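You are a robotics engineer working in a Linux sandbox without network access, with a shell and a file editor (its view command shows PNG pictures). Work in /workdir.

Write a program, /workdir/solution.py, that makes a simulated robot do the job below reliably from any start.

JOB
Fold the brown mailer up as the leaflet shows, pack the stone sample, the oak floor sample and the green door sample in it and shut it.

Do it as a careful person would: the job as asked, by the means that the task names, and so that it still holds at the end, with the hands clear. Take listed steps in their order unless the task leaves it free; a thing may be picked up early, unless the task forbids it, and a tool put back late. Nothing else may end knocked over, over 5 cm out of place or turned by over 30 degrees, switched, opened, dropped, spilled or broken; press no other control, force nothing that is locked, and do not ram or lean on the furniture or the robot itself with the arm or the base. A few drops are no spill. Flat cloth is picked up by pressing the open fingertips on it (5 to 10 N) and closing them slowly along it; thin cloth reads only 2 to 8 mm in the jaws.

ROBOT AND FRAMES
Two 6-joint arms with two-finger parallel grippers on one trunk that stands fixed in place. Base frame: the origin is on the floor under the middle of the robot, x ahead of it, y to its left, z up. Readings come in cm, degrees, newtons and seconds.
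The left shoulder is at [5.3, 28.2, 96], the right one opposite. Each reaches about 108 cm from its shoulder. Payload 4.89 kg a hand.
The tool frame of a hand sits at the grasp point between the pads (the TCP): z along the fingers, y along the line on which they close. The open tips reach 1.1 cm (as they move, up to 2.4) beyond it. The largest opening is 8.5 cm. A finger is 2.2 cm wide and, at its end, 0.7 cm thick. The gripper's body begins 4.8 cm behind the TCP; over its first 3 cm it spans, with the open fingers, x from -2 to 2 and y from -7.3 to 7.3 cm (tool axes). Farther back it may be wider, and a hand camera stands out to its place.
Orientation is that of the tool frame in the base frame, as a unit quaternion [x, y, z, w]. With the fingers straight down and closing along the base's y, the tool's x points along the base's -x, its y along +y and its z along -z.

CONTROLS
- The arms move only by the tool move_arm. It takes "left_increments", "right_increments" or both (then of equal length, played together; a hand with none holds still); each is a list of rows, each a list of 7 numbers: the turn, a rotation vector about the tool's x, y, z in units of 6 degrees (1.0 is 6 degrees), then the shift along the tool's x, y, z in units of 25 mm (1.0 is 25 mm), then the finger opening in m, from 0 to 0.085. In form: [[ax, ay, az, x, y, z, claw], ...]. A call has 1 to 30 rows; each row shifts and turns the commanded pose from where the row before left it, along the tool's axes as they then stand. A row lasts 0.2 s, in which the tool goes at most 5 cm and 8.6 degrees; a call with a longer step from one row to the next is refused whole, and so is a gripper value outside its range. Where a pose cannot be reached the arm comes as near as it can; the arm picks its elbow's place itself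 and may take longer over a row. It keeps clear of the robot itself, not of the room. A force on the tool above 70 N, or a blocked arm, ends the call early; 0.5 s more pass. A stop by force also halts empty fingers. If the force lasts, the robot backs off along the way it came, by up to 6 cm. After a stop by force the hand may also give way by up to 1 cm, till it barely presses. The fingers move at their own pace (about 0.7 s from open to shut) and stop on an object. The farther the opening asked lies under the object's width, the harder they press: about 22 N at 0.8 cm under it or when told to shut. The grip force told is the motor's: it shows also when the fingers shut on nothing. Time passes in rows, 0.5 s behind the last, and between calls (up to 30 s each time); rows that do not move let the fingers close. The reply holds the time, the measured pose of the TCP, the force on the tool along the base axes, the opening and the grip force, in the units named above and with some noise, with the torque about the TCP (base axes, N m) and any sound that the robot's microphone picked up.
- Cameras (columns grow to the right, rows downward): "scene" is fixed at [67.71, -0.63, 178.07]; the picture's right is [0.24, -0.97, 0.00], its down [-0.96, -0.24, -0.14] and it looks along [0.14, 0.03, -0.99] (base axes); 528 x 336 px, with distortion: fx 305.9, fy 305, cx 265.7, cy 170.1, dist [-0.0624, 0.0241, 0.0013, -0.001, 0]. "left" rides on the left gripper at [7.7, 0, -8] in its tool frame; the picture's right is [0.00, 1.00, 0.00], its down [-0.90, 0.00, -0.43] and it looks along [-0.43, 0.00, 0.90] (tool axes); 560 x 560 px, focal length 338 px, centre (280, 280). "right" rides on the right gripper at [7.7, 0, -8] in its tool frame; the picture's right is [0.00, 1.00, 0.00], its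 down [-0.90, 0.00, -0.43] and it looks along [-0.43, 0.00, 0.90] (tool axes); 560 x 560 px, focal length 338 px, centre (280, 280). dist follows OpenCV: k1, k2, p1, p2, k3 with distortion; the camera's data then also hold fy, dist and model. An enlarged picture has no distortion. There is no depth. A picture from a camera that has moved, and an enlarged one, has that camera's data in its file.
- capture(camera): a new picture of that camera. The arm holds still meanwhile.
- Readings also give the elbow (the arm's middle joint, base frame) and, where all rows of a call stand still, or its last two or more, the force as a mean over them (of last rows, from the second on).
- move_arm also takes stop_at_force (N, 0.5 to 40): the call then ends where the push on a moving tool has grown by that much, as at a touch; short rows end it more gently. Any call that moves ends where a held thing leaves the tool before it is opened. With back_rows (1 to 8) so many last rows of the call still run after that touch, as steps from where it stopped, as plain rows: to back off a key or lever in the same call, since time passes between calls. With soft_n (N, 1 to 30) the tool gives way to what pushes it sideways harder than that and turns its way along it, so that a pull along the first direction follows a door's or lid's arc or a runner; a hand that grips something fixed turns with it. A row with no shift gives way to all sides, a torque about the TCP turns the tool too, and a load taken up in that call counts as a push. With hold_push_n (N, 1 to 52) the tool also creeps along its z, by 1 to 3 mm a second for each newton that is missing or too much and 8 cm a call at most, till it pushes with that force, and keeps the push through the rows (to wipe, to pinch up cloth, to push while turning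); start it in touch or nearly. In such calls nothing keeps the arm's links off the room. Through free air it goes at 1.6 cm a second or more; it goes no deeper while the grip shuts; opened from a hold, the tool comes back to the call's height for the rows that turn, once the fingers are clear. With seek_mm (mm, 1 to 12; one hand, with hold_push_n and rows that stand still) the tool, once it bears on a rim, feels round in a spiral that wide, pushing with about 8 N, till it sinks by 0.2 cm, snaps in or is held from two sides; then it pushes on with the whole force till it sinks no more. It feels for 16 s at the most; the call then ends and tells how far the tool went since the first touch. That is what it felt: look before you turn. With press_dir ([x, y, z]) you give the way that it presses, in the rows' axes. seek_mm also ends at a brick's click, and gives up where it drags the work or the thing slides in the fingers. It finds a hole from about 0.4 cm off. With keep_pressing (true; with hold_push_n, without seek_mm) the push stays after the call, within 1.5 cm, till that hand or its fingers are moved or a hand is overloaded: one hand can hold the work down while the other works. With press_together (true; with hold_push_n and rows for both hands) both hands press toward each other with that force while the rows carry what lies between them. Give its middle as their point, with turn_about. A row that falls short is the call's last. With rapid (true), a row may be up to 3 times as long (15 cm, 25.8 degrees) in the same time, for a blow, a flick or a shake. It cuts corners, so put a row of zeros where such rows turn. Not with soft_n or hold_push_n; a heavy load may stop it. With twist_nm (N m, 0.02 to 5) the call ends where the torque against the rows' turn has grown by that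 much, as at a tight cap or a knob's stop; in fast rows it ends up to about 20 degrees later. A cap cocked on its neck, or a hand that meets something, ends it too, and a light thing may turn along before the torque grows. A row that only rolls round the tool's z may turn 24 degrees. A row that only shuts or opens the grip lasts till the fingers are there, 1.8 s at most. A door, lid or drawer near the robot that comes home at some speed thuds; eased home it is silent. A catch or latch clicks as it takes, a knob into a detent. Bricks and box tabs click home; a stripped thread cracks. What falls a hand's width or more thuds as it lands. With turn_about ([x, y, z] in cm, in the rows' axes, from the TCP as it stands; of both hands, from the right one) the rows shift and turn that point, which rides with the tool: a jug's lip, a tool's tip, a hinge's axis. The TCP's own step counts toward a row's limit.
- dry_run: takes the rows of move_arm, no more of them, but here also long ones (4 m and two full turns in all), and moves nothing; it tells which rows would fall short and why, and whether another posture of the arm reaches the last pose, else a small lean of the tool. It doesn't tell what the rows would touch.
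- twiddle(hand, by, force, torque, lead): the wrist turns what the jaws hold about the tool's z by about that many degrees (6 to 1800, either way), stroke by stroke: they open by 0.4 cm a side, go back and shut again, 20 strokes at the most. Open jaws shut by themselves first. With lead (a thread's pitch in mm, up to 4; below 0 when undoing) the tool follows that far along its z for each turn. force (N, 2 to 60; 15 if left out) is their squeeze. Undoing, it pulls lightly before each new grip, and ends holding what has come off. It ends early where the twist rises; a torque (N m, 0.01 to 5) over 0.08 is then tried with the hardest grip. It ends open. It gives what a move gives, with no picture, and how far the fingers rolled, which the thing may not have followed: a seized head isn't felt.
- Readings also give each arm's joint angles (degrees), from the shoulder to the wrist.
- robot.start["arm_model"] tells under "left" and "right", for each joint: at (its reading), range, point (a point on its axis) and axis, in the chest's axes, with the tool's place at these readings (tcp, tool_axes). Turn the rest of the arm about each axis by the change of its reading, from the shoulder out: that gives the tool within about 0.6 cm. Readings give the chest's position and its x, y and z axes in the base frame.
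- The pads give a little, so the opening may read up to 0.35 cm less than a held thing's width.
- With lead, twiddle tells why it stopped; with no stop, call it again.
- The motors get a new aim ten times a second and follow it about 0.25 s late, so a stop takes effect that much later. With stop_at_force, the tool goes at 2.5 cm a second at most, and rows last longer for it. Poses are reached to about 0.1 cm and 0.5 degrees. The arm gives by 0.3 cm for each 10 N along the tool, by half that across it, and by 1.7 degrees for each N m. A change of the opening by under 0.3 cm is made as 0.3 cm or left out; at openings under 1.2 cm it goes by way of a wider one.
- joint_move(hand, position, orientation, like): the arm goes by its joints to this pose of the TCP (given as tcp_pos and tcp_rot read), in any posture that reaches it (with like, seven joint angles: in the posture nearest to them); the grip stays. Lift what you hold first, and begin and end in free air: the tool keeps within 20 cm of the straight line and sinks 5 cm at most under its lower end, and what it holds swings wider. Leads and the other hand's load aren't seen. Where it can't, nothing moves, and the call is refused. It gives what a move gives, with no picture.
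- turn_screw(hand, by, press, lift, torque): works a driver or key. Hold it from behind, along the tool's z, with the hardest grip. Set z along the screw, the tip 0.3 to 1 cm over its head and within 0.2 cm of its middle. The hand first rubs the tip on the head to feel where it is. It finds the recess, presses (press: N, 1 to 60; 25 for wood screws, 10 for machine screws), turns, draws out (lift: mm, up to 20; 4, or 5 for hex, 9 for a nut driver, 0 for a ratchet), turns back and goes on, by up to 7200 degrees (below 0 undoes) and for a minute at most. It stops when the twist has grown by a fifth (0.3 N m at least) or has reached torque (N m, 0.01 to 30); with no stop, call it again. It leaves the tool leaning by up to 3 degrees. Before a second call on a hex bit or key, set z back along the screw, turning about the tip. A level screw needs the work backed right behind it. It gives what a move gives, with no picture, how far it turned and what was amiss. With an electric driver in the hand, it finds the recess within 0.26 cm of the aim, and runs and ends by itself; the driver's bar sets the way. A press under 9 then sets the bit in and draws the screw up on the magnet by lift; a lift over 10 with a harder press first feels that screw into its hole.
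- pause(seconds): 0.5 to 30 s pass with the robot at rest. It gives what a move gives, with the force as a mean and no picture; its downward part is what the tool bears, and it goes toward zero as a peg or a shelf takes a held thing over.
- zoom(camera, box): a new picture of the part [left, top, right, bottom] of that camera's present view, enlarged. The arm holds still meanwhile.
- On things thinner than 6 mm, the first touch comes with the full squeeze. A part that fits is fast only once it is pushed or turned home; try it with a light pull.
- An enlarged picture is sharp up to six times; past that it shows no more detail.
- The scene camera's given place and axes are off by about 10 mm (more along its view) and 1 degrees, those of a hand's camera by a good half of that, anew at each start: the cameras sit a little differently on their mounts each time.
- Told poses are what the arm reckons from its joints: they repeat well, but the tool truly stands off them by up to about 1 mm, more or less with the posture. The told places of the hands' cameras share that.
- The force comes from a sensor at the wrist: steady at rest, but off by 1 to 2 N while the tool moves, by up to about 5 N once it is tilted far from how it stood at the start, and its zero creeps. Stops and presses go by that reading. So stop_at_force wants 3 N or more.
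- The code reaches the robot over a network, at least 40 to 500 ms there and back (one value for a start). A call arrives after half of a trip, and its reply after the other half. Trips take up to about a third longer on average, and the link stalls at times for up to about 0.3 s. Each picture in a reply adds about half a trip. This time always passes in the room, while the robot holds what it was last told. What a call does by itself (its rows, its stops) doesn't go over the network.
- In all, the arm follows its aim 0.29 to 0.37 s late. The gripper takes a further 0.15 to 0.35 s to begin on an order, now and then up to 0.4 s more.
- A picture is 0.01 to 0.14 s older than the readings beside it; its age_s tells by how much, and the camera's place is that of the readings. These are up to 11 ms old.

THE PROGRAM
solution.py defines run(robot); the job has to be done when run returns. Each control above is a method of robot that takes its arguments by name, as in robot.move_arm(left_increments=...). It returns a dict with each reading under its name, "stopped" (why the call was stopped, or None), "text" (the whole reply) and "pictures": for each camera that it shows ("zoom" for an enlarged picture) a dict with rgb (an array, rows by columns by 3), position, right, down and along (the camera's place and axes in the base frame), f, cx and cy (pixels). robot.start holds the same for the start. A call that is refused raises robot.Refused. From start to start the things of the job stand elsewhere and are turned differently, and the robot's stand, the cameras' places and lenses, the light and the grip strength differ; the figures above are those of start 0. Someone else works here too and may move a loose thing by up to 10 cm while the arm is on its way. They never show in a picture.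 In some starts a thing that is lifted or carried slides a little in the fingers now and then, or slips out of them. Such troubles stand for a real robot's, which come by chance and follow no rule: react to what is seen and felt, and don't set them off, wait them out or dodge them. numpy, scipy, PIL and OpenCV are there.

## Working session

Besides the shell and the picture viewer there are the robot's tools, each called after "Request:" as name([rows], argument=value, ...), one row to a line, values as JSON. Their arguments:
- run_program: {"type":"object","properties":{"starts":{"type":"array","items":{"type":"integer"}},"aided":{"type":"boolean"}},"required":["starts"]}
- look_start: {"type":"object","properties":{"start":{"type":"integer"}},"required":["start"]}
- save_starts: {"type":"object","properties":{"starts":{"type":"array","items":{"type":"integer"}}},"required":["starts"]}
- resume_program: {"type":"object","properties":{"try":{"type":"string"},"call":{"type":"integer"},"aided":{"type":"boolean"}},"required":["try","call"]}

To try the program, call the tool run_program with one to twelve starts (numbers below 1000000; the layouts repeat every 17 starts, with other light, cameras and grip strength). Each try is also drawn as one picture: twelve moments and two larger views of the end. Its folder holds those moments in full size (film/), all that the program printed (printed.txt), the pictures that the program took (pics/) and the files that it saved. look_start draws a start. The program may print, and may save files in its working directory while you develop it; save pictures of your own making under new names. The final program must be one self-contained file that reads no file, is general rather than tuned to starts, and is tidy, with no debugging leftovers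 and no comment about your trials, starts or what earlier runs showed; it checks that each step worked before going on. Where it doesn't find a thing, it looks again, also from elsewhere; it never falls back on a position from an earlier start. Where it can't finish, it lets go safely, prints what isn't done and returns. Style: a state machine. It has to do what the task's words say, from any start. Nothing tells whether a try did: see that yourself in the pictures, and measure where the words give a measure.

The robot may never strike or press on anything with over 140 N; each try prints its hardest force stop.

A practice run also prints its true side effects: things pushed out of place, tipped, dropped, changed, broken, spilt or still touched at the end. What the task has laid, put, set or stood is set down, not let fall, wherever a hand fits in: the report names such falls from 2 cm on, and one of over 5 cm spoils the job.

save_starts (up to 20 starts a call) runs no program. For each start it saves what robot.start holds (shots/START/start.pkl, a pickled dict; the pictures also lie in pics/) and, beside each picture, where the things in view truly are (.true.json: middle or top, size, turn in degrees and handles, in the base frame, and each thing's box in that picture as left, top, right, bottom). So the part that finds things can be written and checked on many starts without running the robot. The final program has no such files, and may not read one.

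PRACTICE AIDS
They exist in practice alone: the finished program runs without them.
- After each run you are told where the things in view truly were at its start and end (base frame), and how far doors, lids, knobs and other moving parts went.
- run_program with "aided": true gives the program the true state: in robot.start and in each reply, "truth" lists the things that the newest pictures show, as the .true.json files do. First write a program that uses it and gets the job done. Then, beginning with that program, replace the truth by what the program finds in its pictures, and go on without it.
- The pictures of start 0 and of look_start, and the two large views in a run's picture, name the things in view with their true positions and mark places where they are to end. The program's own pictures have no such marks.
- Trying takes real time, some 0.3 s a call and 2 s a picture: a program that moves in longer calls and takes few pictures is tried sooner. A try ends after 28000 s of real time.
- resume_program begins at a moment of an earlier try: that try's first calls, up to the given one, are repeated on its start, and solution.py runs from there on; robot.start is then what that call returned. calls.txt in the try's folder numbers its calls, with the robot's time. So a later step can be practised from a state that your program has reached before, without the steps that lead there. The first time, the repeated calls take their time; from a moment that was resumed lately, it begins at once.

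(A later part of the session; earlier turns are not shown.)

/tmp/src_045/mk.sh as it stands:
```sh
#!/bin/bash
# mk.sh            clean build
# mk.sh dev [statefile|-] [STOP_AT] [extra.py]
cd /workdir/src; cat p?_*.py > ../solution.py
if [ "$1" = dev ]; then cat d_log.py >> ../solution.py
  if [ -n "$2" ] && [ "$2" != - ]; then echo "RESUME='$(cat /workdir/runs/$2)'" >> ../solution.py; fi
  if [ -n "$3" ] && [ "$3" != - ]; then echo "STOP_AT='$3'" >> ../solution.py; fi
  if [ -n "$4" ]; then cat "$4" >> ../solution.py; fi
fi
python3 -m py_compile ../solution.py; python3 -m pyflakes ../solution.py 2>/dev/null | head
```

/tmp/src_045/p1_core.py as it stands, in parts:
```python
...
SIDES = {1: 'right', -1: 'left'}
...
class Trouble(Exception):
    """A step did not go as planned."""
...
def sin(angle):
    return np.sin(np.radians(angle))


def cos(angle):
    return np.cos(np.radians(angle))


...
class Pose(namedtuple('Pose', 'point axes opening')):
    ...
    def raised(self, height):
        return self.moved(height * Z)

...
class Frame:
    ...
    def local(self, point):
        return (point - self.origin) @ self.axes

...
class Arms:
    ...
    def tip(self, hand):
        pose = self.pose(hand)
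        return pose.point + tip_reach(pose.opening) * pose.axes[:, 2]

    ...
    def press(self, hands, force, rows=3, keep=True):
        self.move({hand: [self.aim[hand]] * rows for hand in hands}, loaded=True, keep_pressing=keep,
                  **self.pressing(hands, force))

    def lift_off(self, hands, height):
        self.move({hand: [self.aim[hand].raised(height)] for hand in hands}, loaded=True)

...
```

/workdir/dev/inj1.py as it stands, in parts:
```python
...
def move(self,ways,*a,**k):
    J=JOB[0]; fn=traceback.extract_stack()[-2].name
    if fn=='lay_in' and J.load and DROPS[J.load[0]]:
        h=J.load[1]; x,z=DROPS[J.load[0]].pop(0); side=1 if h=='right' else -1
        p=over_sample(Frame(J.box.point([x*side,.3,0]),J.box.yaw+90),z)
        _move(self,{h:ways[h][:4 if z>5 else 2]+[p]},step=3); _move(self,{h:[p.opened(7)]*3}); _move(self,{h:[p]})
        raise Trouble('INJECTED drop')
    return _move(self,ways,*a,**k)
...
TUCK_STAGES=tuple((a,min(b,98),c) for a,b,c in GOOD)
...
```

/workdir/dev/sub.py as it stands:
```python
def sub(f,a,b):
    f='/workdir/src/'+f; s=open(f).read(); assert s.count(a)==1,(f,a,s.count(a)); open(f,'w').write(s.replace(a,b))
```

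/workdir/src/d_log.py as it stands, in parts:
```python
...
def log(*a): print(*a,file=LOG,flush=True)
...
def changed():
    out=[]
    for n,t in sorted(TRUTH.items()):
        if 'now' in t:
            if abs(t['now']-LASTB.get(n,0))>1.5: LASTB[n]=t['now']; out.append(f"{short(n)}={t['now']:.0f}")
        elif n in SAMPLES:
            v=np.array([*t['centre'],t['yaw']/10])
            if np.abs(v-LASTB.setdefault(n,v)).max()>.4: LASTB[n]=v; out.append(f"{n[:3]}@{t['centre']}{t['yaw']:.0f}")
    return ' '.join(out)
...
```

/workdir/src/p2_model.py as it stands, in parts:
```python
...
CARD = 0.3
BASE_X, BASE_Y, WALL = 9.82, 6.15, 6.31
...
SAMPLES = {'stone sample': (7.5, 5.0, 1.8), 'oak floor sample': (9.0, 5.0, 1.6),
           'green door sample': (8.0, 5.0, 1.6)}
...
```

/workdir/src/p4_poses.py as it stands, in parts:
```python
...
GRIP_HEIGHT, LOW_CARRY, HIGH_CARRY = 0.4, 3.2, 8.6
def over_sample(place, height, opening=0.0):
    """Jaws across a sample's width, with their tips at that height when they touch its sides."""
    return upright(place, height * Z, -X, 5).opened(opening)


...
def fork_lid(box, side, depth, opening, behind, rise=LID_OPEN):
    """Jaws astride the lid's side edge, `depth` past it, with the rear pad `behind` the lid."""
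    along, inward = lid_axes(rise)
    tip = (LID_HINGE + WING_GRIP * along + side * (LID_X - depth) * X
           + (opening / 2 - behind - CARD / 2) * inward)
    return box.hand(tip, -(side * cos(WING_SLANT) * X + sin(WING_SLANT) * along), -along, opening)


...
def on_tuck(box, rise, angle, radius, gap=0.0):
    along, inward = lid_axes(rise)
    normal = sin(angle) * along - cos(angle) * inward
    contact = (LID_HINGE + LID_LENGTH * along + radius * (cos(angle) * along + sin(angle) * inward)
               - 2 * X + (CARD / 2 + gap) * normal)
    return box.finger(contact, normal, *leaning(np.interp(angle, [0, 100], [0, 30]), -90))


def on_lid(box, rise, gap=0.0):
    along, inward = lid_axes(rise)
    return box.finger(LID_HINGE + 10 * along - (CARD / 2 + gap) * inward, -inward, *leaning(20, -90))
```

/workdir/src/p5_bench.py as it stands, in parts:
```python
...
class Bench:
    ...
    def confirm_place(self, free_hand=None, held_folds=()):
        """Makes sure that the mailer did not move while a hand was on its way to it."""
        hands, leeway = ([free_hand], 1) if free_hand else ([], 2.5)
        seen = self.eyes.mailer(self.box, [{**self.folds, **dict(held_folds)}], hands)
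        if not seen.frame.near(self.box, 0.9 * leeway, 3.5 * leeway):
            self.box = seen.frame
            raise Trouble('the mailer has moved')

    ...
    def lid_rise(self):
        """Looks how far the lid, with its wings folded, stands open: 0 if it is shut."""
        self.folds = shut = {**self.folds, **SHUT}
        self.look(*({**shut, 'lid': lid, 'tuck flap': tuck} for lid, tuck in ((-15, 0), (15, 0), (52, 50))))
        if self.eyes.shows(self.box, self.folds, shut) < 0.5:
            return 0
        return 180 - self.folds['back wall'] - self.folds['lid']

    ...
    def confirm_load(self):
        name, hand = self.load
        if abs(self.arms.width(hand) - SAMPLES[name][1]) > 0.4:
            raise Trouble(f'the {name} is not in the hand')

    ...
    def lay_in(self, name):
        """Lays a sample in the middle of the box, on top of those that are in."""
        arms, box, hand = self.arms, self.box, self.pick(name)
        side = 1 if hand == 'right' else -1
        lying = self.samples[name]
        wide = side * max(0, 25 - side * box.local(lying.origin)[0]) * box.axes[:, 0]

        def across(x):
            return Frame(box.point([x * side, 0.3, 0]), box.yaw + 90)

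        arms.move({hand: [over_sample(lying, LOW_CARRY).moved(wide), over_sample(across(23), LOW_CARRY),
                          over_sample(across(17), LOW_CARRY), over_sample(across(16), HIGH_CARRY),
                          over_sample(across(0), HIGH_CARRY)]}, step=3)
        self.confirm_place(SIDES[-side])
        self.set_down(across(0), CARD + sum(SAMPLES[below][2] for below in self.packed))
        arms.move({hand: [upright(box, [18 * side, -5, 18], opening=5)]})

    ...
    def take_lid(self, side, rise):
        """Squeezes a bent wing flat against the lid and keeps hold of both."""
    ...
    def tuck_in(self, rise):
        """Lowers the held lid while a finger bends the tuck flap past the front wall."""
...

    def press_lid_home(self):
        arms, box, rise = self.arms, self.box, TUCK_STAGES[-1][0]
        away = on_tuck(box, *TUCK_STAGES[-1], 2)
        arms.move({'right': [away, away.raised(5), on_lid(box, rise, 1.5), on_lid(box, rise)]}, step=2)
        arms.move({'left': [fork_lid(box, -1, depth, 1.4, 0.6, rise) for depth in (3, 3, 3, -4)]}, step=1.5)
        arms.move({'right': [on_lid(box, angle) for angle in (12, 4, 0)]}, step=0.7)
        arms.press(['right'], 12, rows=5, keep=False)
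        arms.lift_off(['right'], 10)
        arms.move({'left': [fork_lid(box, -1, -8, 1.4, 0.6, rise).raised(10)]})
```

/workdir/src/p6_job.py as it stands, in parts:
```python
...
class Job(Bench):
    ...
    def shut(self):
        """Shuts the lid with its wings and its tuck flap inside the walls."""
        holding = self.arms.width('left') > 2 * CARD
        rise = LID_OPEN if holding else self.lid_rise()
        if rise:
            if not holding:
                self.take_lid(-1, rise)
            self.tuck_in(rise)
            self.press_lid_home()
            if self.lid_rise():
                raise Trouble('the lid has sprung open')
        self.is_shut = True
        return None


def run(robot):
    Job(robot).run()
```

View /workdir/runs/047_start2/film.png

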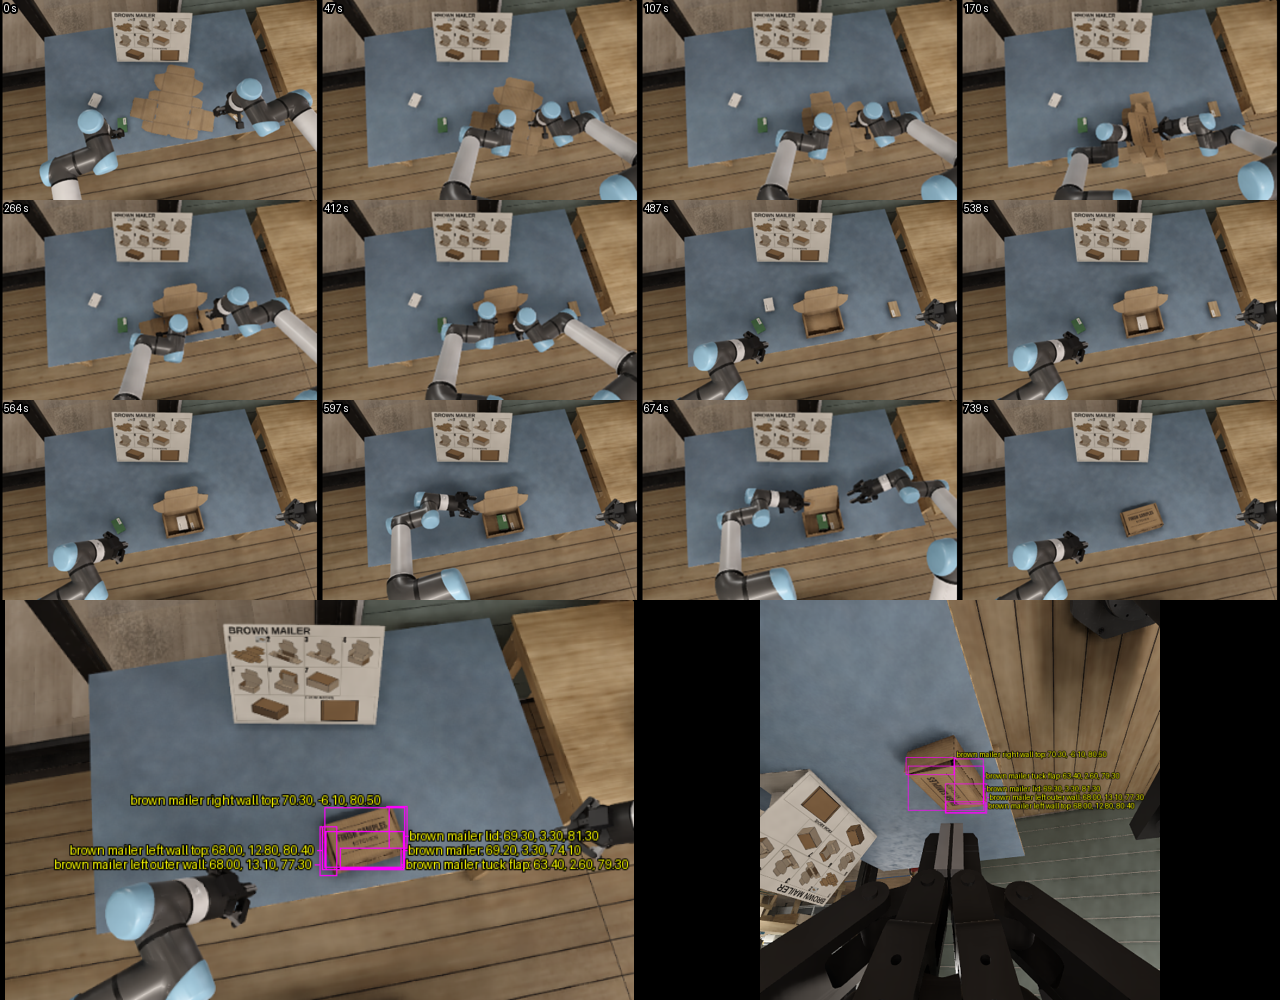

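```bash
cd /workdir; dev/lg 047 403 480 | grep -vE "rest:" | sed -E 's/ (gre|oak|sto)@\[[^]]*\][-0-9]*//g' | cut -c1-160; dev/lg 045_start2 362 378 | sed -E 's/ (gre|oak|sto)@\[[^]]*\][-0-9]*//g' | cut -c1-160
```

```text
#403 616s take_lid:1323 l[-14.2 7.3 13.8]F[2 -1 -2]w4.0 box[0 0]-1   
#404 617s take_lid:1324 l[-8.8 7.1 13.8]F[0 0 -1]w4.0  Lliwi=99  
#405 620s take_lid:1325 l[-5.7 7.9 13.8]F[2 -2 -1]w1.63 box[0 0]-0 Lliwi=158  
#406 621s take_lid:1326 l[-5.7 8.2 13.6]F[3 -1 1]w0.78  Lliwi=172  
#407 623s take_lid:1327    
TROUBLE INJECTED wing
#408 626s let_go:926 l[-5.8 8.4 13.6]F[1 -2 -2]w3.29 box[0 0.1]-1 Lliwi=151  
#409 628s let_go:929 l[-14 9.5 27.1]F[2 -1 -2]w3.29  Lliwi=98  
#410 630s let_go:926 r[11 8.4 13.5]F[-1 1 -1]w2.81    
#411 633s let_go:929 r[19.1 9.5 27.2]F[-2 1 -1]w2.81    
STATE wings #412
LOOK wings 2 [68.1 3] -90.0 err [0.2 0] 0.0 n 801 Lliwi=81/98
#416 639s take_wing:1301 r[12.1 8.7 14]F[-1 1 0]w8.51 box[0 -0.2]-0   
LOOK wings 1 [68 3] -90.0 err [0.1 0] -0.0 n 547 Lliwi=82/98
#419 640s take_wing:1304 r[10.9 8.4 13.6]F[-2 0 0]w0.3    
#420 643s take_lid:1322 l[-17.8 7.8 21.6]F[1 -1 -2]w4.07    
#421 644s take_lid:1323 l[-14.2 7.2 14]F[1 0 -1]w4.07    
#422 646s take_lid:1324 l[-8.7 7.2 13.9]F[1 0 -2]w4.07  Lliwi=100  
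#423 648s take_lid:1325 l[-5.7 7.8 13.6]F[0 -1 -1]w1.59  Lliwi=159  
#424 649s take_lid:1326 l[-5.7 8.3 13.5]F[1 -3 -2]w0.78 box[0 0]-0 Lliwi=172  
#425 651s take_lid:1327    
#426 655s bend_wing:1311 r[7.6 6.7 14.3]F[0 3 5]w0.3  Rliwi=120  
#427 657s bend_wing:1312    
#428 663s bend_wing:1314 r[16.7 5 18.2]F[-2 1 0]w4.0 box[0.2 0]1 Rliwi=63  
#429 664s take_lid:1323 r[14.2 7.2 13.9]F[-2 1 -1]w4.0    
#430 666s take_lid:1324 r[8.8 7.2 13.9]F[1 3 -1]w4.0  Rliwi=100  
#431 668s take_lid:1325 r[5.7 7.9 13.6]F[1 1 0]w1.63 box[0 -0.1]-0 Rliwi=158  
#432 669s take_lid:1326 r[5.7 8.3 13.5]F[0 1 -1]w0.81  Rliwi=172  
#433 671s take_lid:1327    
#434 674s wings:1541 r[14.2 7.2 14]F[-2 1 0]w4.14  Rliwi=98  
#435 677s wings:1542 r[20.1 -2.1 25.9]F[0 1 0]w0.0 box[0.2 0]-0   
STATE shut #435
#436 680s tuck_in:1333 l[-5.7 0.8 11.7]F[3 0 0]w0.78 box[0.2 0.1]1 bawa=91 li=42  
#437 683s tuck_in:1334 r[-2 -2.7 19.6]F[-1 2 0]w0.0    
#438 686s tuck_in:1337 l[-5.7 0.4 10.8]F[2 2 -4]w0.78 r[-2 -6.5 10]F[-2 -2 5]w0.0 box[0.1 0.4]1 li=50 tufl=94  
#439 687s tuck_in:1337 l[-5.8 -0.7 9]F[1 5 -1]w0.78 r[-2 -7 7.1]F[-1 -2 1]w0.0 box[0 0.5]2 li=67 tufl=92  
#440 690s press_lid:1343 r[0 -1.9 10.7]F[0 1 2]w0.0 box[0 0.3]2 tufl=49  
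#441 692s press_lid:1344 l[-12.7 -0.7 9.1]F[1 -1 -4]w1.41 box[0 0.3]1 Lliwi=103  
#442 694s press_lid:1345 r[0 -2.7 8.3]F[4 0 27]w0.0  li=81  
#443 696s press_lid:1346 r[0 -2.7 8.3]F[1 3 13]w0.0    
#444 697s press_lid:1347 r[0 -2.7 17.8]F[-2 1 0]w0.0  li=47  
#445 698s press_lid:1348 l[-16.7 -0.7 19.1]F[1 -1 -4]w1.41    
LOOK shut 2 [68.5 3.1] -88.6 err [0.1 0.1] 0.4 n 794
SHOWS lid_rise 0.99
TROUBLE the lid has sprung open
STATE shut #449
LOOK shut 2 [68.5 3.1] -88.6 err [0.1 0.1] 0.4 n 786
SHOWS lid_rise 0.99
#453 706s take_lid:1322 l[-17.7 -1.4 17.7]F[1 -1 -2]w4.11 box[0.1 -0.1]-0   
#454 707s take_lid:1323 l[-14.3 -0.2 10.4]F[1 0 -2]w4.11    
#455 709s take_lid:1324 l[-8.7 -0.2 10.4]F[1 -1 -3]w4.11    
#456 711s take_lid:1325 l[-5.8 0.3 11]F[0 -1 -3]w1.63 box[0.2 -0.1]1 Lliwi=157 li=45  
#457 713s take_lid:1326 l[-5.7 0.6 11.3]F[1 -1 -4]w0.78  Lliwi=172  
#458 715s take_lid:1327    
#459 716s tuck_in:1333 l[-5.7 0.8 11.5]F[1 -1 -3]w0.78  li=43  
#460 721s tuck_in:1334 r[-2.1 -2.9 19.6]F[-1 1 0]w0.0    
#461 724s tuck_in:1337 l[-5.7 0.4 10.8]F[0 3 -8]w0.78 r[-1.9 -5.1 9.2]F[0 -4 4]w0.0 box[0.1 0.4]2 li=52 tufl=116  
#462 725s tuck_in:1337 l[-5.8 -0.8 9]F[0 3 -1]w0.78 r[-1.9 -5.8 6.9]F[-1 -2 -1]w0.0 box[-0.1 0.7]7 li=67 sto@[68.9, 3.2,
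#463 728s press_lid:1343 r[0 -1.9 10.8]F[-1 2 2]w0.0  tufl=103  
#464 730s press_lid:1344 l[-12.7 -0.7 9.2]F[2 0 -4]w1.37 box[-0.2 0.7]6 Lliwi=103  
#465 732s press_lid:1345 r[0 -2.7 8.3]F[3 -1 28]w0.0  li=82 tufl=97  
#466 734s press_lid:1346 r[0 -2.7 8.4]F[0 3 12]w0.0    
#467 735s press_lid:1347 r[0 -2.8 17.8]F[-2 1 0]w0.0    
#468 736s press_lid:1348 l[-16.7 -0.7 19.2]F[1 -1 -4]w1.37    
LOOK shut 2 [69.3 3.4] -83.1 err [0.1 0.1] -0.1 n 745 li=89/81 tufl=87/97
SHOWS lid_rise 0.00
END shut bawa=91 frwa=89 Lbaea=90 Lfrea=90 Linwa=88 Lliwi=103 Louwa=90 Lwato=91 li=81 Rbaea=90 Rfrea=90 Rinwa=89 Rliwi=98 Rouwa=90 Rwato=90 tufl=97
#362 579s fold_wing:1349    
#363 581s shut:1365 r[12.7 7.1 13.9]F[-1 1 0]w4.14 box[0.2 -0.1]1 Rliwi=98  
#364 584s shut:1366 r[20 -1.9 26]F[0 1 0]w0.0    
#365 587s shut:1367 l[-5.7 0.8 11.7]F[0 0 0]w0.78 box[0.2 0.2]2 bawa=91 li=42  
#366 589s shut:1368 r[-2 -2.7 19.7]F[-1 2 0]w0.0    
#367 593s shut:1372 l[-5.7 0.3 10.8]F[2 3 -4]w0.78 r[-2 -5 9.4]F[0 -4 4]w0.0 box[0.1 0.4]2 li=50 tufl=116  
#368 594s shut:1372 l[-5.6 -0.8 9]F[1 4 0]w0.78 r[-1.9 -5.7 7]F[-1 -2 -1]w0.0 box[0.1 0.4]3 li=66  
#369 597s shut:1375 r[0 -2 10.7]F[-1 1 1]w0.0 box[0.1 0.3]2 tufl=104  
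#370 599s shut:1376 l[-12.8 -0.7 9.1]F[2 -1 -3]w1.41  Lliwi=103  
#371 601s shut:1378 r[0 -2.7 7.1]F[-1 1 3]w0.0  li=88 tufl=92  
#372 602s shut:1379 r[0 -2.7 6.6]F[1 0 10]w0.0  li=91 tufl=88  
#373 604s shut:1380 r[0 -2.7 16.2]F[-1 0 0]w0.0    
#374 605s shut:1381 l[-16.8 -0.8 19]F[1 -1 -4]w1.41    
#375 608s rest:892 l[-28.4 -12.2 36]F[1 0 -1]w0.0 r[33.6 -13.2 35.9]F[-1 1 0]w0.0    
LOOK shut 2 [68.2 2.9] -87.1 err [0.1 0.1] -0.1 n 798 Rbaea=83/90
SHOWS still_shows 0.00
END shut bawa=91 frwa=89 Lbaea=90 Lfrea=90 Linwa=88 Lliwi=103 Louwa=90 Lwato=91 li=91 Rbaea=90 Rfrea=90 Rinwa=89 Rliwi=98 Rouwa=90 Rwato=90 tufl=88
```

```bash
cd /workdir
python3 - <<'E'
exec(open('/workdir/dev/sub.py').read())
sub('p5_bench.py','''    def press_lid_home(self):
        arms, box, rise = self.arms, self.box, TUCK_STAGES[-1][0]
        away = on_tuck(box, *TUCK_STAGES[-1], 2)
        arms.move({'right': [away, away.raised(5), on_lid(box, rise, 1.5), on_lid(box, rise)]}, step=2)
        arms.move({'left': [fork_lid(box, -1, depth, 1.4, 0.6, rise) for depth in (3, 3, 3, -4)]}, step=1.5)
        arms.move({'right': [on_lid(box, angle) for angle in (12, 4, 0)]}, step=0.7)
        arms.press(['right'], 12, rows=5, keep=False)
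        arms.lift_off(['right'], 10)
        arms.move({'left': [fork_lid(box, -1, -8, 1.4, 0.6, rise).raised(10)]})
''','''    def hand_over_lid(self):
        """Puts the right finger on the nearly shut lid, so that the left hand can let go of it."""
        arms, box, rise = self.arms, self.box, TUCK_STAGES[-1][0]
        away = on_tuck(box, *TUCK_STAGES[-1], 2)
        arms.move({'right': [away, away.raised(5), on_lid(box, rise, 1.5), on_lid(box, rise)]}, step=2)
        arms.move({'left': [fork_lid(box, -1, depth, 1.4, 0.6, rise) for depth in (3, 3, 3, -4)]}, step=1.5)
        arms.move({'left': [fork_lid(box, -1, -8, 1.4, 0.6, rise).raised(10)]})

    def press_lid_home(self):
        arms, box = self.arms, self.box
        arms.move({'right': [on_lid(box, rise) for rise in (12, 4, 0)]}, step=0.7, touch=True, stop_at_force=12)
        for force in (12, 25):
            arms.press(['right'], force, rows=5, keep=False)
            if box.local(arms.tip('right'))[2] < WALL + CARD + 0.6:
                arms.lift_off(['right'], 10)
                return
        raise Trouble('the lid does not go right down')
''')
sub('p6_job.py','''        if rise:
            if not holding:
                self.take_lid(-1, rise)
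            self.tuck_in(rise)
            self.press_lid_home()
            if self.lid_rise():
                raise Trouble('the lid has sprung open')
        self.is_shut = True
''','''        if rise:
            if not holding:
                self.take_lid(-1, rise)
            self.tuck_in(rise)
            self.hand_over_lid()
        else:
            self.arms.move({'right': [on_lid(self.box, 12).raised(8), on_lid(self.box, 12, 1.5)]})
        self.press_lid_home()
        if self.lid_rise():
            raise Trouble('the lid has sprung open')
        self.is_shut = True
''')
sub('p5_bench.py','''                          over_sample(across(17), LOW_CARRY), over_sample(across(16), HIGH_CARRY),
                          over_sample(across(0), HIGH_CARRY)]}, step=3)
        self.confirm_place(SIDES[-side])
''','''                          over_sample(across(17), LOW_CARRY)]}, step=3)
        self.confirm_place(SIDES[-side])
        self.confirm_load()
        arms.move({hand: [over_sample(across(x), HIGH_CARRY) for x in (16, 0)]})
''')
sub('d_log.py',"elif n in SAMPLES:\n            v=np.array([*t['centre'],t['yaw']/10])","elif n in SAMPLES:\n            v=np.array([*t['centre'],4*sin(t['yaw']),4*cos(t['yaw'])])")
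E
cat > dev/sm <<'E'
#!/bin/bash
# sm RUNPREFIX: one line per start
for d in /workdir/runs/$1_*; do f=$d/log.txt
echo "$(basename $d) TR[$(grep TROUBLE $f | cut -c9-60 | tr '\n' ';')] set[$(grep 'set_down.*STOP' $f | awk '{print $6}' | sed 's/].*//' | tr '\n' ' ')] clk$(grep -o click $f | wc -l) tuck$(grep -oE 'tufl=[0-9]+' $f | cut -d= -f2 | sort -n | tail -1) $(grep -c thud $f)thud $(grep END $f | grep -oE '(END [a-z_]+| li=[-0-9]+|tufl=[-0-9]+|.inwa=[0-9]+)' | tr -d '\n' | sed 's/inwa//g')"; done
E
chmod +x dev/sm; src/mk.sh dev; dev/sm 045
```

```text
045_start0 TR[the mailer has moved;] set[0.5 0.4 0.4 0.8 2.5 4.1 ] clk4 tuck116 0thud END shutL=86 li=91R=92tufl=88
045_start1 TR[] set[0.5 0.5 0.5 0.8 2.6 4.2 ] clk4 tuck116 0thud END shutL=86 li=91R=89tufl=88
045_start11 TR[a hand fell short (right);a hand fell short (right);a hand fell short (right);a hand fell short (right);a hand fell short (right);] set[0.5 ] clk0 tuck 0thud END ears li=-16
045_start2 TR[the green door sample was missed;] set[0.4 0.7 2.6 4.2 ] clk4 tuck116 0thud END shutL=88 li=91R=89tufl=88
045_start3 TR[] set[0.5 0.4 0.8 2.6 4.2 ] clk4 tuck113 0thud END shutL=89 li=91R=87tufl=88
045_start4 TR[] set[0.7 2.5 4.1 ] clk4 tuck116 0thud END shutL=86 li=91R=90tufl=89
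045_start7 TR[] set[0.5 0.7 2.5 4.2 ] clk4 tuck116 0thud END shutL=88 li=91R=87tufl=88
045_start8 TR[the oak floor sample was missed;] set[0.7 2.6 4.2 ] clk4 tuck115 0thud END shutL=85 li=91R=88tufl=88
```

Request:
run_program(starts=[45,39,40,43,46,47,49,50,44,48,62,34], aided=true)

```text
start 45: the program ran to its end; ended at 36 s after 55 calls; force stops 0; side effects: none; picture: runs/048_start45/film.png
truly, at the start (base frame, cm): brown mailer middle [86.3, -6.3, 74.1], turned 139.0 degrees; stone sample middle [83.9, 36.3, 74.9], turned 128.0 degrees; brown mailer inside top [86.0, -6.6, 74.3], turned 139.0 degrees; oak floor sample middle [80.7, -45.6, 74.8], turned 90.0 degrees; green door sample middle [92.3, 21.0, 74.8], turned 166.0 degrees; brown mailer tuck flap middle [68.6, -27.0, 74.1], turned to -0.0 degrees (shut 90.0, open 0.0); brown mailer right lid wing middle [65.8, -13.2, 74.1], turned to 0.0 degrees (shut 90.0, open 0.0); brown mailer lid middle [74.3, -20.3, 74.1], turned to -0.0 degrees (shut 90.0, open 0.0); brown mailer right inner wall middle [71.1, 6.6, 74.1], turned to 0.0 degrees (shut 90.0, open 0.0); brown mailer right wall top middle [73.7, 4.4, 74.1], turned to 0.0 degrees (shut 90.0, open 0.0); brown mailer right back ear middle [71.0, -5.3, 74.1], turned to 0.0 degrees (shut 90.0, open 0.0); brown mailer left lid wing middle [82.6, -27.6, 74.1], turned to 0.0 degrees (shut 90.0, open 0.0); brown mailer back wall middle [80.2, -13.4, 74.1], turned to -0.0 degrees (shut 90.0, open 0.0); brown mailer right outer wall middle [76.4, 2.1, 74.1], turned to 0.0 degrees (shut 90.0, open 0.0); brown mailer right front ear middle [82.9, 8.6, 74.1], turned to -0.0 degrees (shut 90.0, open 0.0); brown mailer left back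 ear middle [89.6, -21.2, 74.1], turned to 0.0 degrees (shut 90.0, open 0.0)
truly, at the end (base frame, cm): brown mailer middle [86.3, -6.3, 74.1], turned 139.0 degrees; stone sample middle [83.9, 36.3, 74.9], turned 128.0 degrees; brown mailer inside top [86.0, -6.6, 74.3], turned 139.0 degrees; oak floor sample middle [80.7, -45.6, 74.8], turned 90.0 degrees; green door sample middle [98.8, 22.3, 74.8], turned 165.0 degrees; brown mailer tuck flap middle [68.6, -27.0, 74.1], turned to -0.0 degrees (shut 90.0, open 0.0); brown mailer lid middle [74.3, -20.3, 74.1], turned to -0.0 degrees (shut 90.0, open 0.0); brown mailer left lid wing middle [82.6, -27.6, 74.1], turned to 0.0 degrees (shut 90.0, open 0.0); brown mailer right lid wing middle [65.8, -13.2, 74.1], turned to 0.0 degrees (shut 90.0, open 0.0)
truly, parts that move: brown mailer tuck flap turns from 90 (shut) to 0 (open) degrees: -0 at the start, -0 to -0 on the way, -0 at the end; brown mailer right lid wing turns from 90 (shut) to 0 (open) degrees: 0 at the start, 0 to 0 on the way, 0 at the end; brown mailer lid turns from 90 (shut) to 0 (open) degrees: -0 at the start, -0 to -0 on the way, -0 at the end; brown mailer right inner wall turns from 90 (shut) to 0 (open) degrees: 0 at the start, 0 to 0 on the way, 0 at the end; brown mailer right wall top turns from 90 (shut) to 0 (open) degrees: 0 at the start, 0 to 0 on the way, 0 at the end; brown mailer right back ear turns from 90 (shut) to 0 (open) degrees: 0 at the start, 0 to 0 on the way, 0 at the end; brown mailer left lid wing turns from 90 (shut) to 0 (open) degrees: 0 at the start, 0 to 0 on the way, 0 at the end; brown mailer back wall turns from 90 (shut) to 0 (open) degrees: -0 at the start, -0 to -0 on the way, -0 at the end
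clear_table: the green door sample is not where it was
clear_table: there is no room for the green door sample
clear_table: there is no room for the green door sample
clear_table: there is no room for the green door sample
clear_table: there is no room for the green door sample
clear_table: there is no room for the green door sample
Not done: fold the mailer up, pack the stone sample, pack the oak floor sample, pack the green door sample, shut the mailer

start 39: the program ran to its end; ended at 861 s after 486 calls; force stops 0; side effects: none; picture: runs/048_start39/film.png
truly, at the start (base frame, cm): brown mailer middle [78.2, 18.2, 74.1], turned 160.0 degrees; stone sample middle [75.3, 43.5, 74.9], turned 95.0 degrees; brown mailer inside top [78.0, 17.8, 74.3], turned 160.0 degrees; oak floor sample middle [73.2, -31.2, 74.8], turned 78.0 degrees; green door sample middle [90.2, 41.8, 74.8], turned -17.0 degrees; brown mailer right front ear middle [69.9, 31.0, 74.1], turned to -0.0 degrees (shut 90.0, open 0.0); brown mailer tuck flap middle [68.7, -7.3, 74.1], turned to -0.0 degrees (shut 90.0, open 0.0); brown mailer right inner wall middle [59.5, 25.1, 74.1], turned to 0.0 degrees (shut 90.0, open 0.0); brown mailer right lid wing middle [61.4, 4.6, 74.1], turned to 0.0 degrees (shut 90.0, open 0.0); brown mailer right wall top middle [62.7, 23.9, 74.1], turned to 0.0 degrees (shut 90.0, open 0.0); brown mailer right outer wall middle [66.0, 22.7, 74.1], turned to 0.0 degrees (shut 90.0, open 0.0); brown mailer front wall middle [81.4, 26.9, 74.1], turned to 0.0 degrees (shut 90.0, open 0.0); brown mailer lid middle [71.7, 0.9, 74.1], turned to -0.0 degrees (shut 90.0, open 0.0); brown mailer right back ear middle [63.5, 13.8, 74.1],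 turned to 0.0 degrees (shut 90.0, open 0.0); brown mailer left lid wing middle [82.1, -3.0, 74.1], turned to 0.0 degrees (shut 90.0, open 0.0); brown mailer back wall middle [74.9, 9.5, 74.1], turned to -0.0 degrees (shut 90.0, open 0.0)
truly, at the end (base frame, cm): brown mailer left wall top middle [67.7, 13.0, 80.4], turned to 93.3 degrees (shut 90.0, open 0.0); brown mailer left outer wall middle [67.7, 13.3, 77.3], turned to 89.6 degrees (shut 90.0, open 0.0); brown mailer left lid wing middle [67.8, 11.6, 77.9], turned to 103.3 degrees (shut 90.0, open 0.0); brown mailer left inner wall middle [67.7, 12.6, 77.3], turned to 86.1 degrees (shut 90.0, open 0.0); brown mailer right wall top middle [67.7, -6.1, 80.5], turned to 89.9 degrees (shut 90.0, open 0.0)
truly, parts that move: brown mailer right front ear turns from 90 (shut) to 0 (open) degrees: -0 at the start, -0 to 170.1 on the way, 89.5 at the end; brown mailer tuck flap turns from 90 (shut) to 0 (open) degrees: -0 at the start, -3.6 to 113 on the way, 88.5 at the end; brown mailer right inner wall turns from 90 (shut) to 0 (open) degrees: 0 at the start, 0 to 109.8 on the way, 89.5 at the end; brown mailer right lid wing turns from 90 (shut) to 0 (open) degrees: 0 at the start, -0.2 to 172 on the way, 98.3 at the end; brown mailer right wall top turns from 90 (shut) to 0 (open) degrees: 0 at the start, 0 to 99.3 on the way, 89.9 at the end; brown mailer right outer wall turns from 90 (shut) to 0 (open) degrees: 0 at the start, -0.2 to 90.4 on the way, 89.6 at the end; brown mailer front wall turns from 90 (shut) to 0 (open) degrees: 0 at the start, 0 to 107 on the way, 89.2 at the end; brown mailer lid turns from 90 (shut) to 0 (open) degrees: -0 at the start, -37.8 to 91.1 on the way, 91.1 at the end
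clear_table: stopped in row 1 (right hand): the held thing left the tool
side_wall: the left hand does not hold the card
pack: the stone sample is not where it was
pack: stopped in row 2 (left hand): the held thing left the tool
pack: stopped in row 12 (left hand): the held thing left the tool
pack: stopped in row 5 (left hand): the held thing left the tool
The mailer is folded, packed and shut.

start 40: the program ran to its end; ended at 666 s after 389 calls; force stops 0; side effects: none; picture: runs/048_start40/film.png
truly, at the start (base frame, cm): brown mailer middle [77.6, 9.9, 74.1], turned -136.0 degrees; stone sample middle [73.2, 28.3, 74.9], turned -165.0 degrees; brown mailer inside top [77.9, 9.6, 74.3], turned -136.0 degrees; oak floor sample middle [80.9, -30.9, 74.8], turned 96.0 degrees; green door sample middle [82.4, 40.7, 74.8], turned 27.0 degrees; brown mailer right inner wall middle [63.2, -4.0, 74.1], turned to 0.0 degrees (shut 90.0, open 0.0); brown mailer right wall top middle [65.7, -1.6, 74.1], turned to 0.0 degrees (shut 90.0, open 0.0); brown mailer right back ear middle [75.1, -5.2, 74.1], turned to 0.0 degrees (shut 90.0, open 0.0); brown mailer right outer wall middle [68.2, 0.8, 74.1], turned to 0.0 degrees (shut 90.0, open 0.0); brown mailer right lid wing middle [82.5, -11.2, 74.1], turned to 0.0 degrees (shut 90.0, open 0.0); brown mailer right front ear middle [62.4, 7.9, 74.1], turned to -0.0 degrees (shut 90.0, open 0.0); brown mailer left front ear middle [80.0, 24.9, 74.1], turned to -0.0 degrees (shut 90.0, open 0.0); brown mailer front wall middle [71.1, 16.5, 74.1], turned to 0.0 degrees (shut 90.0, open 0.0); brown mailer back wall middle [84.0, 3.1, 74.1], turned to -0.0 degrees (shut 90.0, open 0.0); brown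 mailer lid middle [90.4, -3.4, 74.1], turned to -0.0 degrees (shut 90.0, open 0.0)
truly, at the end (base frame, cm): brown mailer middle [67.8, 3.1, 74.1], turned -87.0 degrees; brown mailer left wall top middle [67.3, 12.6, 80.4], turned to 91.4 degrees (shut 90.0, open 0.0); brown mailer left outer wall middle [67.3, 13.0, 77.3], turned to 89.6 degrees (shut 90.0, open 0.0); brown mailer left lid wing middle [67.4, 11.3, 77.9], turned to 103.3 degrees (shut 90.0, open 0.0); brown mailer left inner wall middle [67.4, 12.2, 77.3], turned to 87.9 degrees (shut 90.0, open 0.0); brown mailer right wall top middle [68.2, -6.4, 80.4], turned to 93.4 degrees (shut 90.0, open 0.0)
truly, parts that move: brown mailer right inner wall turns from 90 (shut) to 0 (open) degrees: 0 at the start, 0 to 109.1 on the way, 86 at the end; brown mailer right wall top turns from 90 (shut) to 0 (open) degrees: 0 at the start, 0 to 99.1 on the way, 93.4 at the end; brown mailer right back ear turns from 90 (shut) to 0 (open) degrees: 0 at the start, -78.9 to 162.9 on the way, 89.5 at the end; brown mailer right outer wall turns from 90 (shut) to 0 (open) degrees: 0 at the start, -0.2 to 90.4 on the way, 89.6 at the end; brown mailer right lid wing turns from 90 (shut) to 0 (open) degrees: 0 at the start, -0.6 to 172 on the way, 98.1 at the end; brown mailer right front ear turns from 90 (shut) to 0 (open) degrees: -0 at the start, -0 to 172 on the way, 89.5 at the end; brown mailer left front ear turns from 90 (shut) to 0 (open) degrees: -0 at the start, -0 to 169.3 on the way, 89.5 at the end; brown mailer front wall turns from 90 (shut) to 0 (open) degrees: 0 at the start, 0 to 108.6 on the way, 89.2 at the end
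clear_table: stopped in row 1 (left hand): the held thing left the tool
The mailer is folded, packed and shut.

start 43: the program ran to its end; ended at 608 s after 371 calls; force stops 0; side effects: none; picture: runs/048_start43/film.png
truly, at the start (base frame, cm): brown mailer middle [81.7, 1.7, 74.1], turned 145.0 degrees; stone sample middle [65.1, 29.6, 74.9], turned 36.0 degrees; brown mailer inside top [81.5, 1.4, 74.3], turned 145.0 degrees; oak floor sample middle [85.9, -32.7, 74.8], turned 92.0 degrees; green door sample middle [83.4, 27.9, 74.8], turned -105.0 degrees; brown mailer right inner wall middle [65.3, 13.0, 74.1], turned to 0.0 degrees (shut 90.0, open 0.0); brown mailer right lid wing middle [62.1, -7.3, 74.1], turned to 0.0 degrees (shut 90.0, open 0.0); brown mailer tuck flap middle [66.3, -20.7, 74.1], turned to -0.0 degrees (shut 90.0, open 0.0); brown mailer right wall top middle [68.1, 11.0, 74.1], turned to 0.0 degrees (shut 90.0, open 0.0); brown mailer lid middle [71.2, -13.5, 74.1], turned to -0.0 degrees (shut 90.0, open 0.0); brown mailer right outer wall middle [71.0, 9.1, 74.1], turned to 0.0 degrees (shut 90.0, open 0.0); brown mailer right back ear middle [66.4, 1.1, 74.1], turned to 0.0 degrees (shut 90.0, open 0.0); brown mailer right front ear middle [76.8, 16.2, 74.1], turned to -0.0 degrees (shut 90.0, open 0.0); brown mailer back wall middle [76.4, -6.0, 74.1], turned to -0.0 degrees (shut 90.0, open 0.0); brown mailer left lid wing middle [80.3, -19.8, 74.1], turned to 0.0 degrees (shut 90.0, open 0.0)
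truly, at the end (base frame, cm): brown mailer middle [68.3, 3.2, 74.1], turned -88.0 degrees; brown mailer left wall top middle [68.0, 12.7, 80.5], turned to 88.2 degrees (shut 90.0, open 0.0); brown mailer left outer wall middle [68.0, 13.0, 77.3], turned to 89.6 degrees (shut 90.0, open 0.0); brown mailer left inner wall middle [68.0, 12.3, 77.4], turned to 91.1 degrees (shut 90.0, open 0.0); brown mailer left lid wing middle [68.1, 11.4, 77.9], turned to 103.3 degrees (shut 90.0, open 0.0); brown mailer right wall top middle [68.7, -6.3, 80.4], turned to 92.8 degrees (shut 90.0, open 0.0)
truly, parts that move: brown mailer right inner wall turns from 90 (shut) to 0 (open) degrees: 0 at the start, 0 to 109.4 on the way, 86.5 at the end; brown mailer right lid wing turns from 90 (shut) to 0 (open) degrees: 0 at the start, -0.5 to 172 on the way, 97.8 at the end; brown mailer tuck flap turns from 90 (shut) to 0 (open) degrees: -0 at the start, -4 to 111.6 on the way, 88.5 at the end; brown mailer right wall top turns from 90 (shut) to 0 (open) degrees: 0 at the start, 0 to 99.3 on the way, 92.8 at the end; brown mailer lid turns from 90 (shut) to 0 (open) degrees: -0 at the start, -37.2 to 91.1 on the way, 91.1 at the end; brown mailer right outer wall turns from 90 (shut) to 0 (open) degrees: 0 at the start, -0.2 to 90.4 on the way, 89.6 at the end; brown mailer right back ear turns from 90 (shut) to 0 (open) degrees: 0 at the start, -78.3 to 161.6 on the way, 89.5 at the end; brown mailer right front ear turns from 90 (shut) to 0 (open) degrees: -0 at the start, -0 to 172 on the way, 89.5 at the end
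The mailer is folded, packed and shut.

start 46: the program ran to its end; ended at 512 s after 355 calls; force stops 0; side effects: none; picture: runs/048_start46/film.png
truly, at the start (base frame, cm): brown mailer middle [72.5, 1.1, 74.1], turned -77.0 degrees; stone sample middle [72.2, 45.8, 74.9], turned -94.0 degrees; brown mailer inside top [72.9, 1.2, 74.3], turned -77.0 degrees; oak floor sample middle [71.8, -33.2, 74.8], turned 102.0 degrees; green door sample middle [70.8, 29.9, 74.8], turned 170.0 degrees; brown mailer right front ear middle [66.4, -12.9, 74.1], turned to -0.0 degrees (shut 90.0, open 0.0); brown mailer right inner wall middle [77.1, -18.3, 74.1], turned to 0.0 degrees (shut 90.0, open 0.0); brown mailer right wall top middle [76.3, -15.0, 74.1], turned to 0.0 degrees (shut 90.0, open 0.0); brown mailer right outer wall middle [75.5, -11.6, 74.1], turned to 0.0 degrees (shut 90.0, open 0.0); brown mailer front wall middle [63.5, -1.0, 74.1], turned to 0.0 degrees (shut 90.0, open 0.0); brown mailer right back ear middle [84.3, -8.7, 74.1], turned to 0.0 degrees (shut 90.0, open 0.0); brown mailer left inner wall middle [68.0, 20.5, 74.1], turned to 0.0 degrees (shut 90.0, open 0.0); brown mailer left wall top middle [68.8, 17.1, 74.1], turned to 0.0 degrees (shut 90.0, open 0.0); brown mailer left front ear middle [60.8, 10.9, 74.1], turned to -0.0 degrees (shut 90.0, open 0.0); brown mailer left outer wall middle [69.6, 13.7, 74.1], turned to 0.0 degrees (shut 90.0, open 0.0); brown mailer back wall middle [81.6, 3.2, 74.1], turned to -0.0 degrees (shut 90.0, open 0.0)
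truly, at the end (base frame, cm): brown mailer middle [67.6, 2.4, 74.1], turned -91.0 degrees; stone sample middle [79.8, 42.9, 74.9], turned -84.0 degrees; brown mailer inside top [68.0, 2.4, 74.3], turned -91.0 degrees; oak floor sample middle [72.0, -38.4, 74.8], turned 180.0 degrees; green door sample middle [81.1, 34.9, 74.8], turned -179.0 degrees; brown mailer left lid wing middle [75.8, 13.4, 86.2], turned to 0.1 degrees (shut 90.0, open 0.0); brown mailer left wall top middle [67.7, 11.9, 80.4], turned to 94.0 degrees (shut 90.0, open 0.0); brown mailer right lid wing middle [75.5, -8.7, 86.3], turned to 1.3 degrees (shut 90.0, open 0.0); brown mailer tuck flap middle [78.4, 2.3, 94.5], turned to -1.3 degrees (shut 90.0, open 0.0); brown mailer right wall top middle [67.5, -7.1, 80.4], turned to 91.7 degrees (shut 90.0, open 0.0); brown mailer left inner wall middle [67.7, 11.6, 77.3], turned to 85.3 degrees (shut 90.0, open 0.0); brown mailer right outer wall middle [67.5, -7.4, 77.3], turned to 89.6 degrees (shut 90.0, open 0.0); brown mailer lid middle [75.7, 2.3, 86.2], turned to -17.2 degrees (shut 90.0, open 0.0); brown mailer right inner wall middle [67.5, -6.7, 77.3], turned to 87.6 degrees (shut 90.0, open 0.0)
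truly, parts that move: brown mailer right front ear turns from 90 (shut) to 0 (open) degrees: -0 at the start, -0 to 172 on the way, 89.5 at the end; brown mailer right inner wall turns from 90 (shut) to 0 (open) degrees: 0 at the start, 0 to 109.2 on the way, 87.6 at the end; brown mailer right wall top turns from 90 (shut) to 0 (open) degrees: 0 at the start, 0 to 99.3 on the way, 91.7 at the end; brown mailer right outer wall turns from 90 (shut) to 0 (open) degrees: 0 at the start, -0.2 to 90.4 on the way, 89.6 at the end; brown mailer front wall turns from 90 (shut) to 0 (open) degrees: 0 at the start, 0 to 108.5 on the way, 90 at the end; brown mailer right back ear turns from 90 (shut) to 0 (open) degrees: 0 at the start, -78.9 to 161 on the way, 89.5 at the end; brown mailer left inner wall turns from 90 (shut) to 0 (open) degrees: 0 at the start, 0 to 109.4 on the way, 85.3 at the end; brown mailer left wall top turns from 90 (shut) to 0 (open) degrees: 0 at the start, 0 to 99.3 on the way, 94 at the end
pack: the stone sample is not where it was
pack: the stone sample is not where it was
pack: the stone sample is not where it was
pack: the stone sample is not where it was
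pack: the stone sample is not where it was
pack: the stone sample is not where it was
Not done: pack the stone sample, pack the oak floor sample, pack the green door sample, shut the mailer

start 47: the program ran to its end; ended at 739 s after 422 calls; force stops 0; side effects: none; picture: runs/048_start47/film.png
truly, at the start (base frame, cm): brown mailer middle [74.1, -3.9, 74.1], turned -74.0 degrees; stone sample middle [68.9, 23.4, 74.9], turned -40.0 degrees; brown mailer inside top [74.5, -3.8, 74.3], turned -74.0 degrees; oak floor sample middle [65.9, -34.3, 74.8], turned 129.0 degrees; green door sample middle [91.9, 21.8, 74.8], turned -116.0 degrees; brown mailer left inner wall middle [68.7, 15.3, 74.1], turned to 0.0 degrees (shut 90.0, open 0.0); brown mailer left wall top middle [69.7, 12.0, 74.1], turned to 0.0 degrees (shut 90.0, open 0.0); brown mailer left front ear middle [62.0, 5.4, 74.1], turned to -0.0 degrees (shut 90.0, open 0.0); brown mailer left outer wall middle [70.6, 8.6, 74.1], turned to 0.0 degrees (shut 90.0, open 0.0); brown mailer left back ear middle [79.6, 10.4, 74.1], turned to 0.0 degrees (shut 90.0, open 0.0); brown mailer right front ear middle [68.6, -18.1, 74.1], turned to -0.0 degrees (shut 90.0, open 0.0); brown mailer front wall middle [65.2, -6.4, 74.1], turned to 0.0 degrees (shut 90.0, open 0.0); brown mailer right outer wall middle [77.6, -16.4, 74.1], turned to 0.0 degrees (shut 90.0, open 0.0); brown mailer right wall top middle [78.5, -19.8, 74.1], turned to 0.0 degrees (shut 90.0, open 0.0); brown mailer left lid wing middle [89.0, 11.7, 74.1], turned to 0.0 degrees (shut 90.0, open 0.0); brown mailer right inner wall middle [79.5, -23.1, 74.1], turned to 0.0 degrees (shut 90.0, open 0.0)
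truly, at the end (base frame, cm): brown mailer middle [67.4, 3.3, 74.1], turned -86.0 degrees; brown mailer left wall top middle [66.7, 12.7, 80.4], turned to 93.2 degrees (shut 90.0, open 0.0); brown mailer left outer wall middle [66.6, 13.1, 77.3], turned to 89.6 degrees (shut 90.0, open 0.0); brown mailer left lid wing middle [66.8, 11.4, 77.9], turned to 103.3 degrees (shut 90.0, open 0.0); brown mailer left inner wall middle [66.7, 12.4, 77.3], turned to 86.1 degrees (shut 90.0, open 0.0); brown mailer right wall top middle [68.1, -6.2, 80.5], turned to 89.0 degrees (shut 90.0, open 0.0); brown mailer lid middle [67.4, 3.3, 80.2], turned to 91.1 degrees (shut 90.0, open 0.0)
truly, parts that move: brown mailer left inner wall turns from 90 (shut) to 0 (open) degrees: 0 at the start, 0 to 109.4 on the way, 86.1 at the end; brown mailer left wall top turns from 90 (shut) to 0 (open) degrees: 0 at the start, 0 to 99.2 on the way, 93.2 at the end; brown mailer left front ear turns from 90 (shut) to 0 (open) degrees: -0 at the start, -0 to 172 on the way, 89.6 at the end; brown mailer left outer wall turns from 90 (shut) to 0 (open) degrees: 0 at the start, 0 to 90.4 on the way, 89.6 at the end; brown mailer left back ear turns from 90 (shut) to 0 (open) degrees: 0 at the start, -77.6 to 163.2 on the way, 89.5 at the end; brown mailer right front ear turns from 90 (shut) to 0 (open) degrees: -0 at the start, -0 to 171.6 on the way, 89.6 at the end; brown mailer front wall turns from 90 (shut) to 0 (open) degrees: 0 at the start, 0 to 108.1 on the way, 89.2 at the end; brown mailer right outer wall turns from 90 (shut) to 0 (open) degrees: 0 at the start, -0.2 to 90.4 on the way, 89.6 at the end
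side_wall: stopped in row 3 (left hand): the held thing left the tool
The mailer is folded, packed and shut.

start 49: the program ran to its end; ended at 608 s after 382 calls; force stops 0; side effects: none; picture: runs/048_start49/film.png
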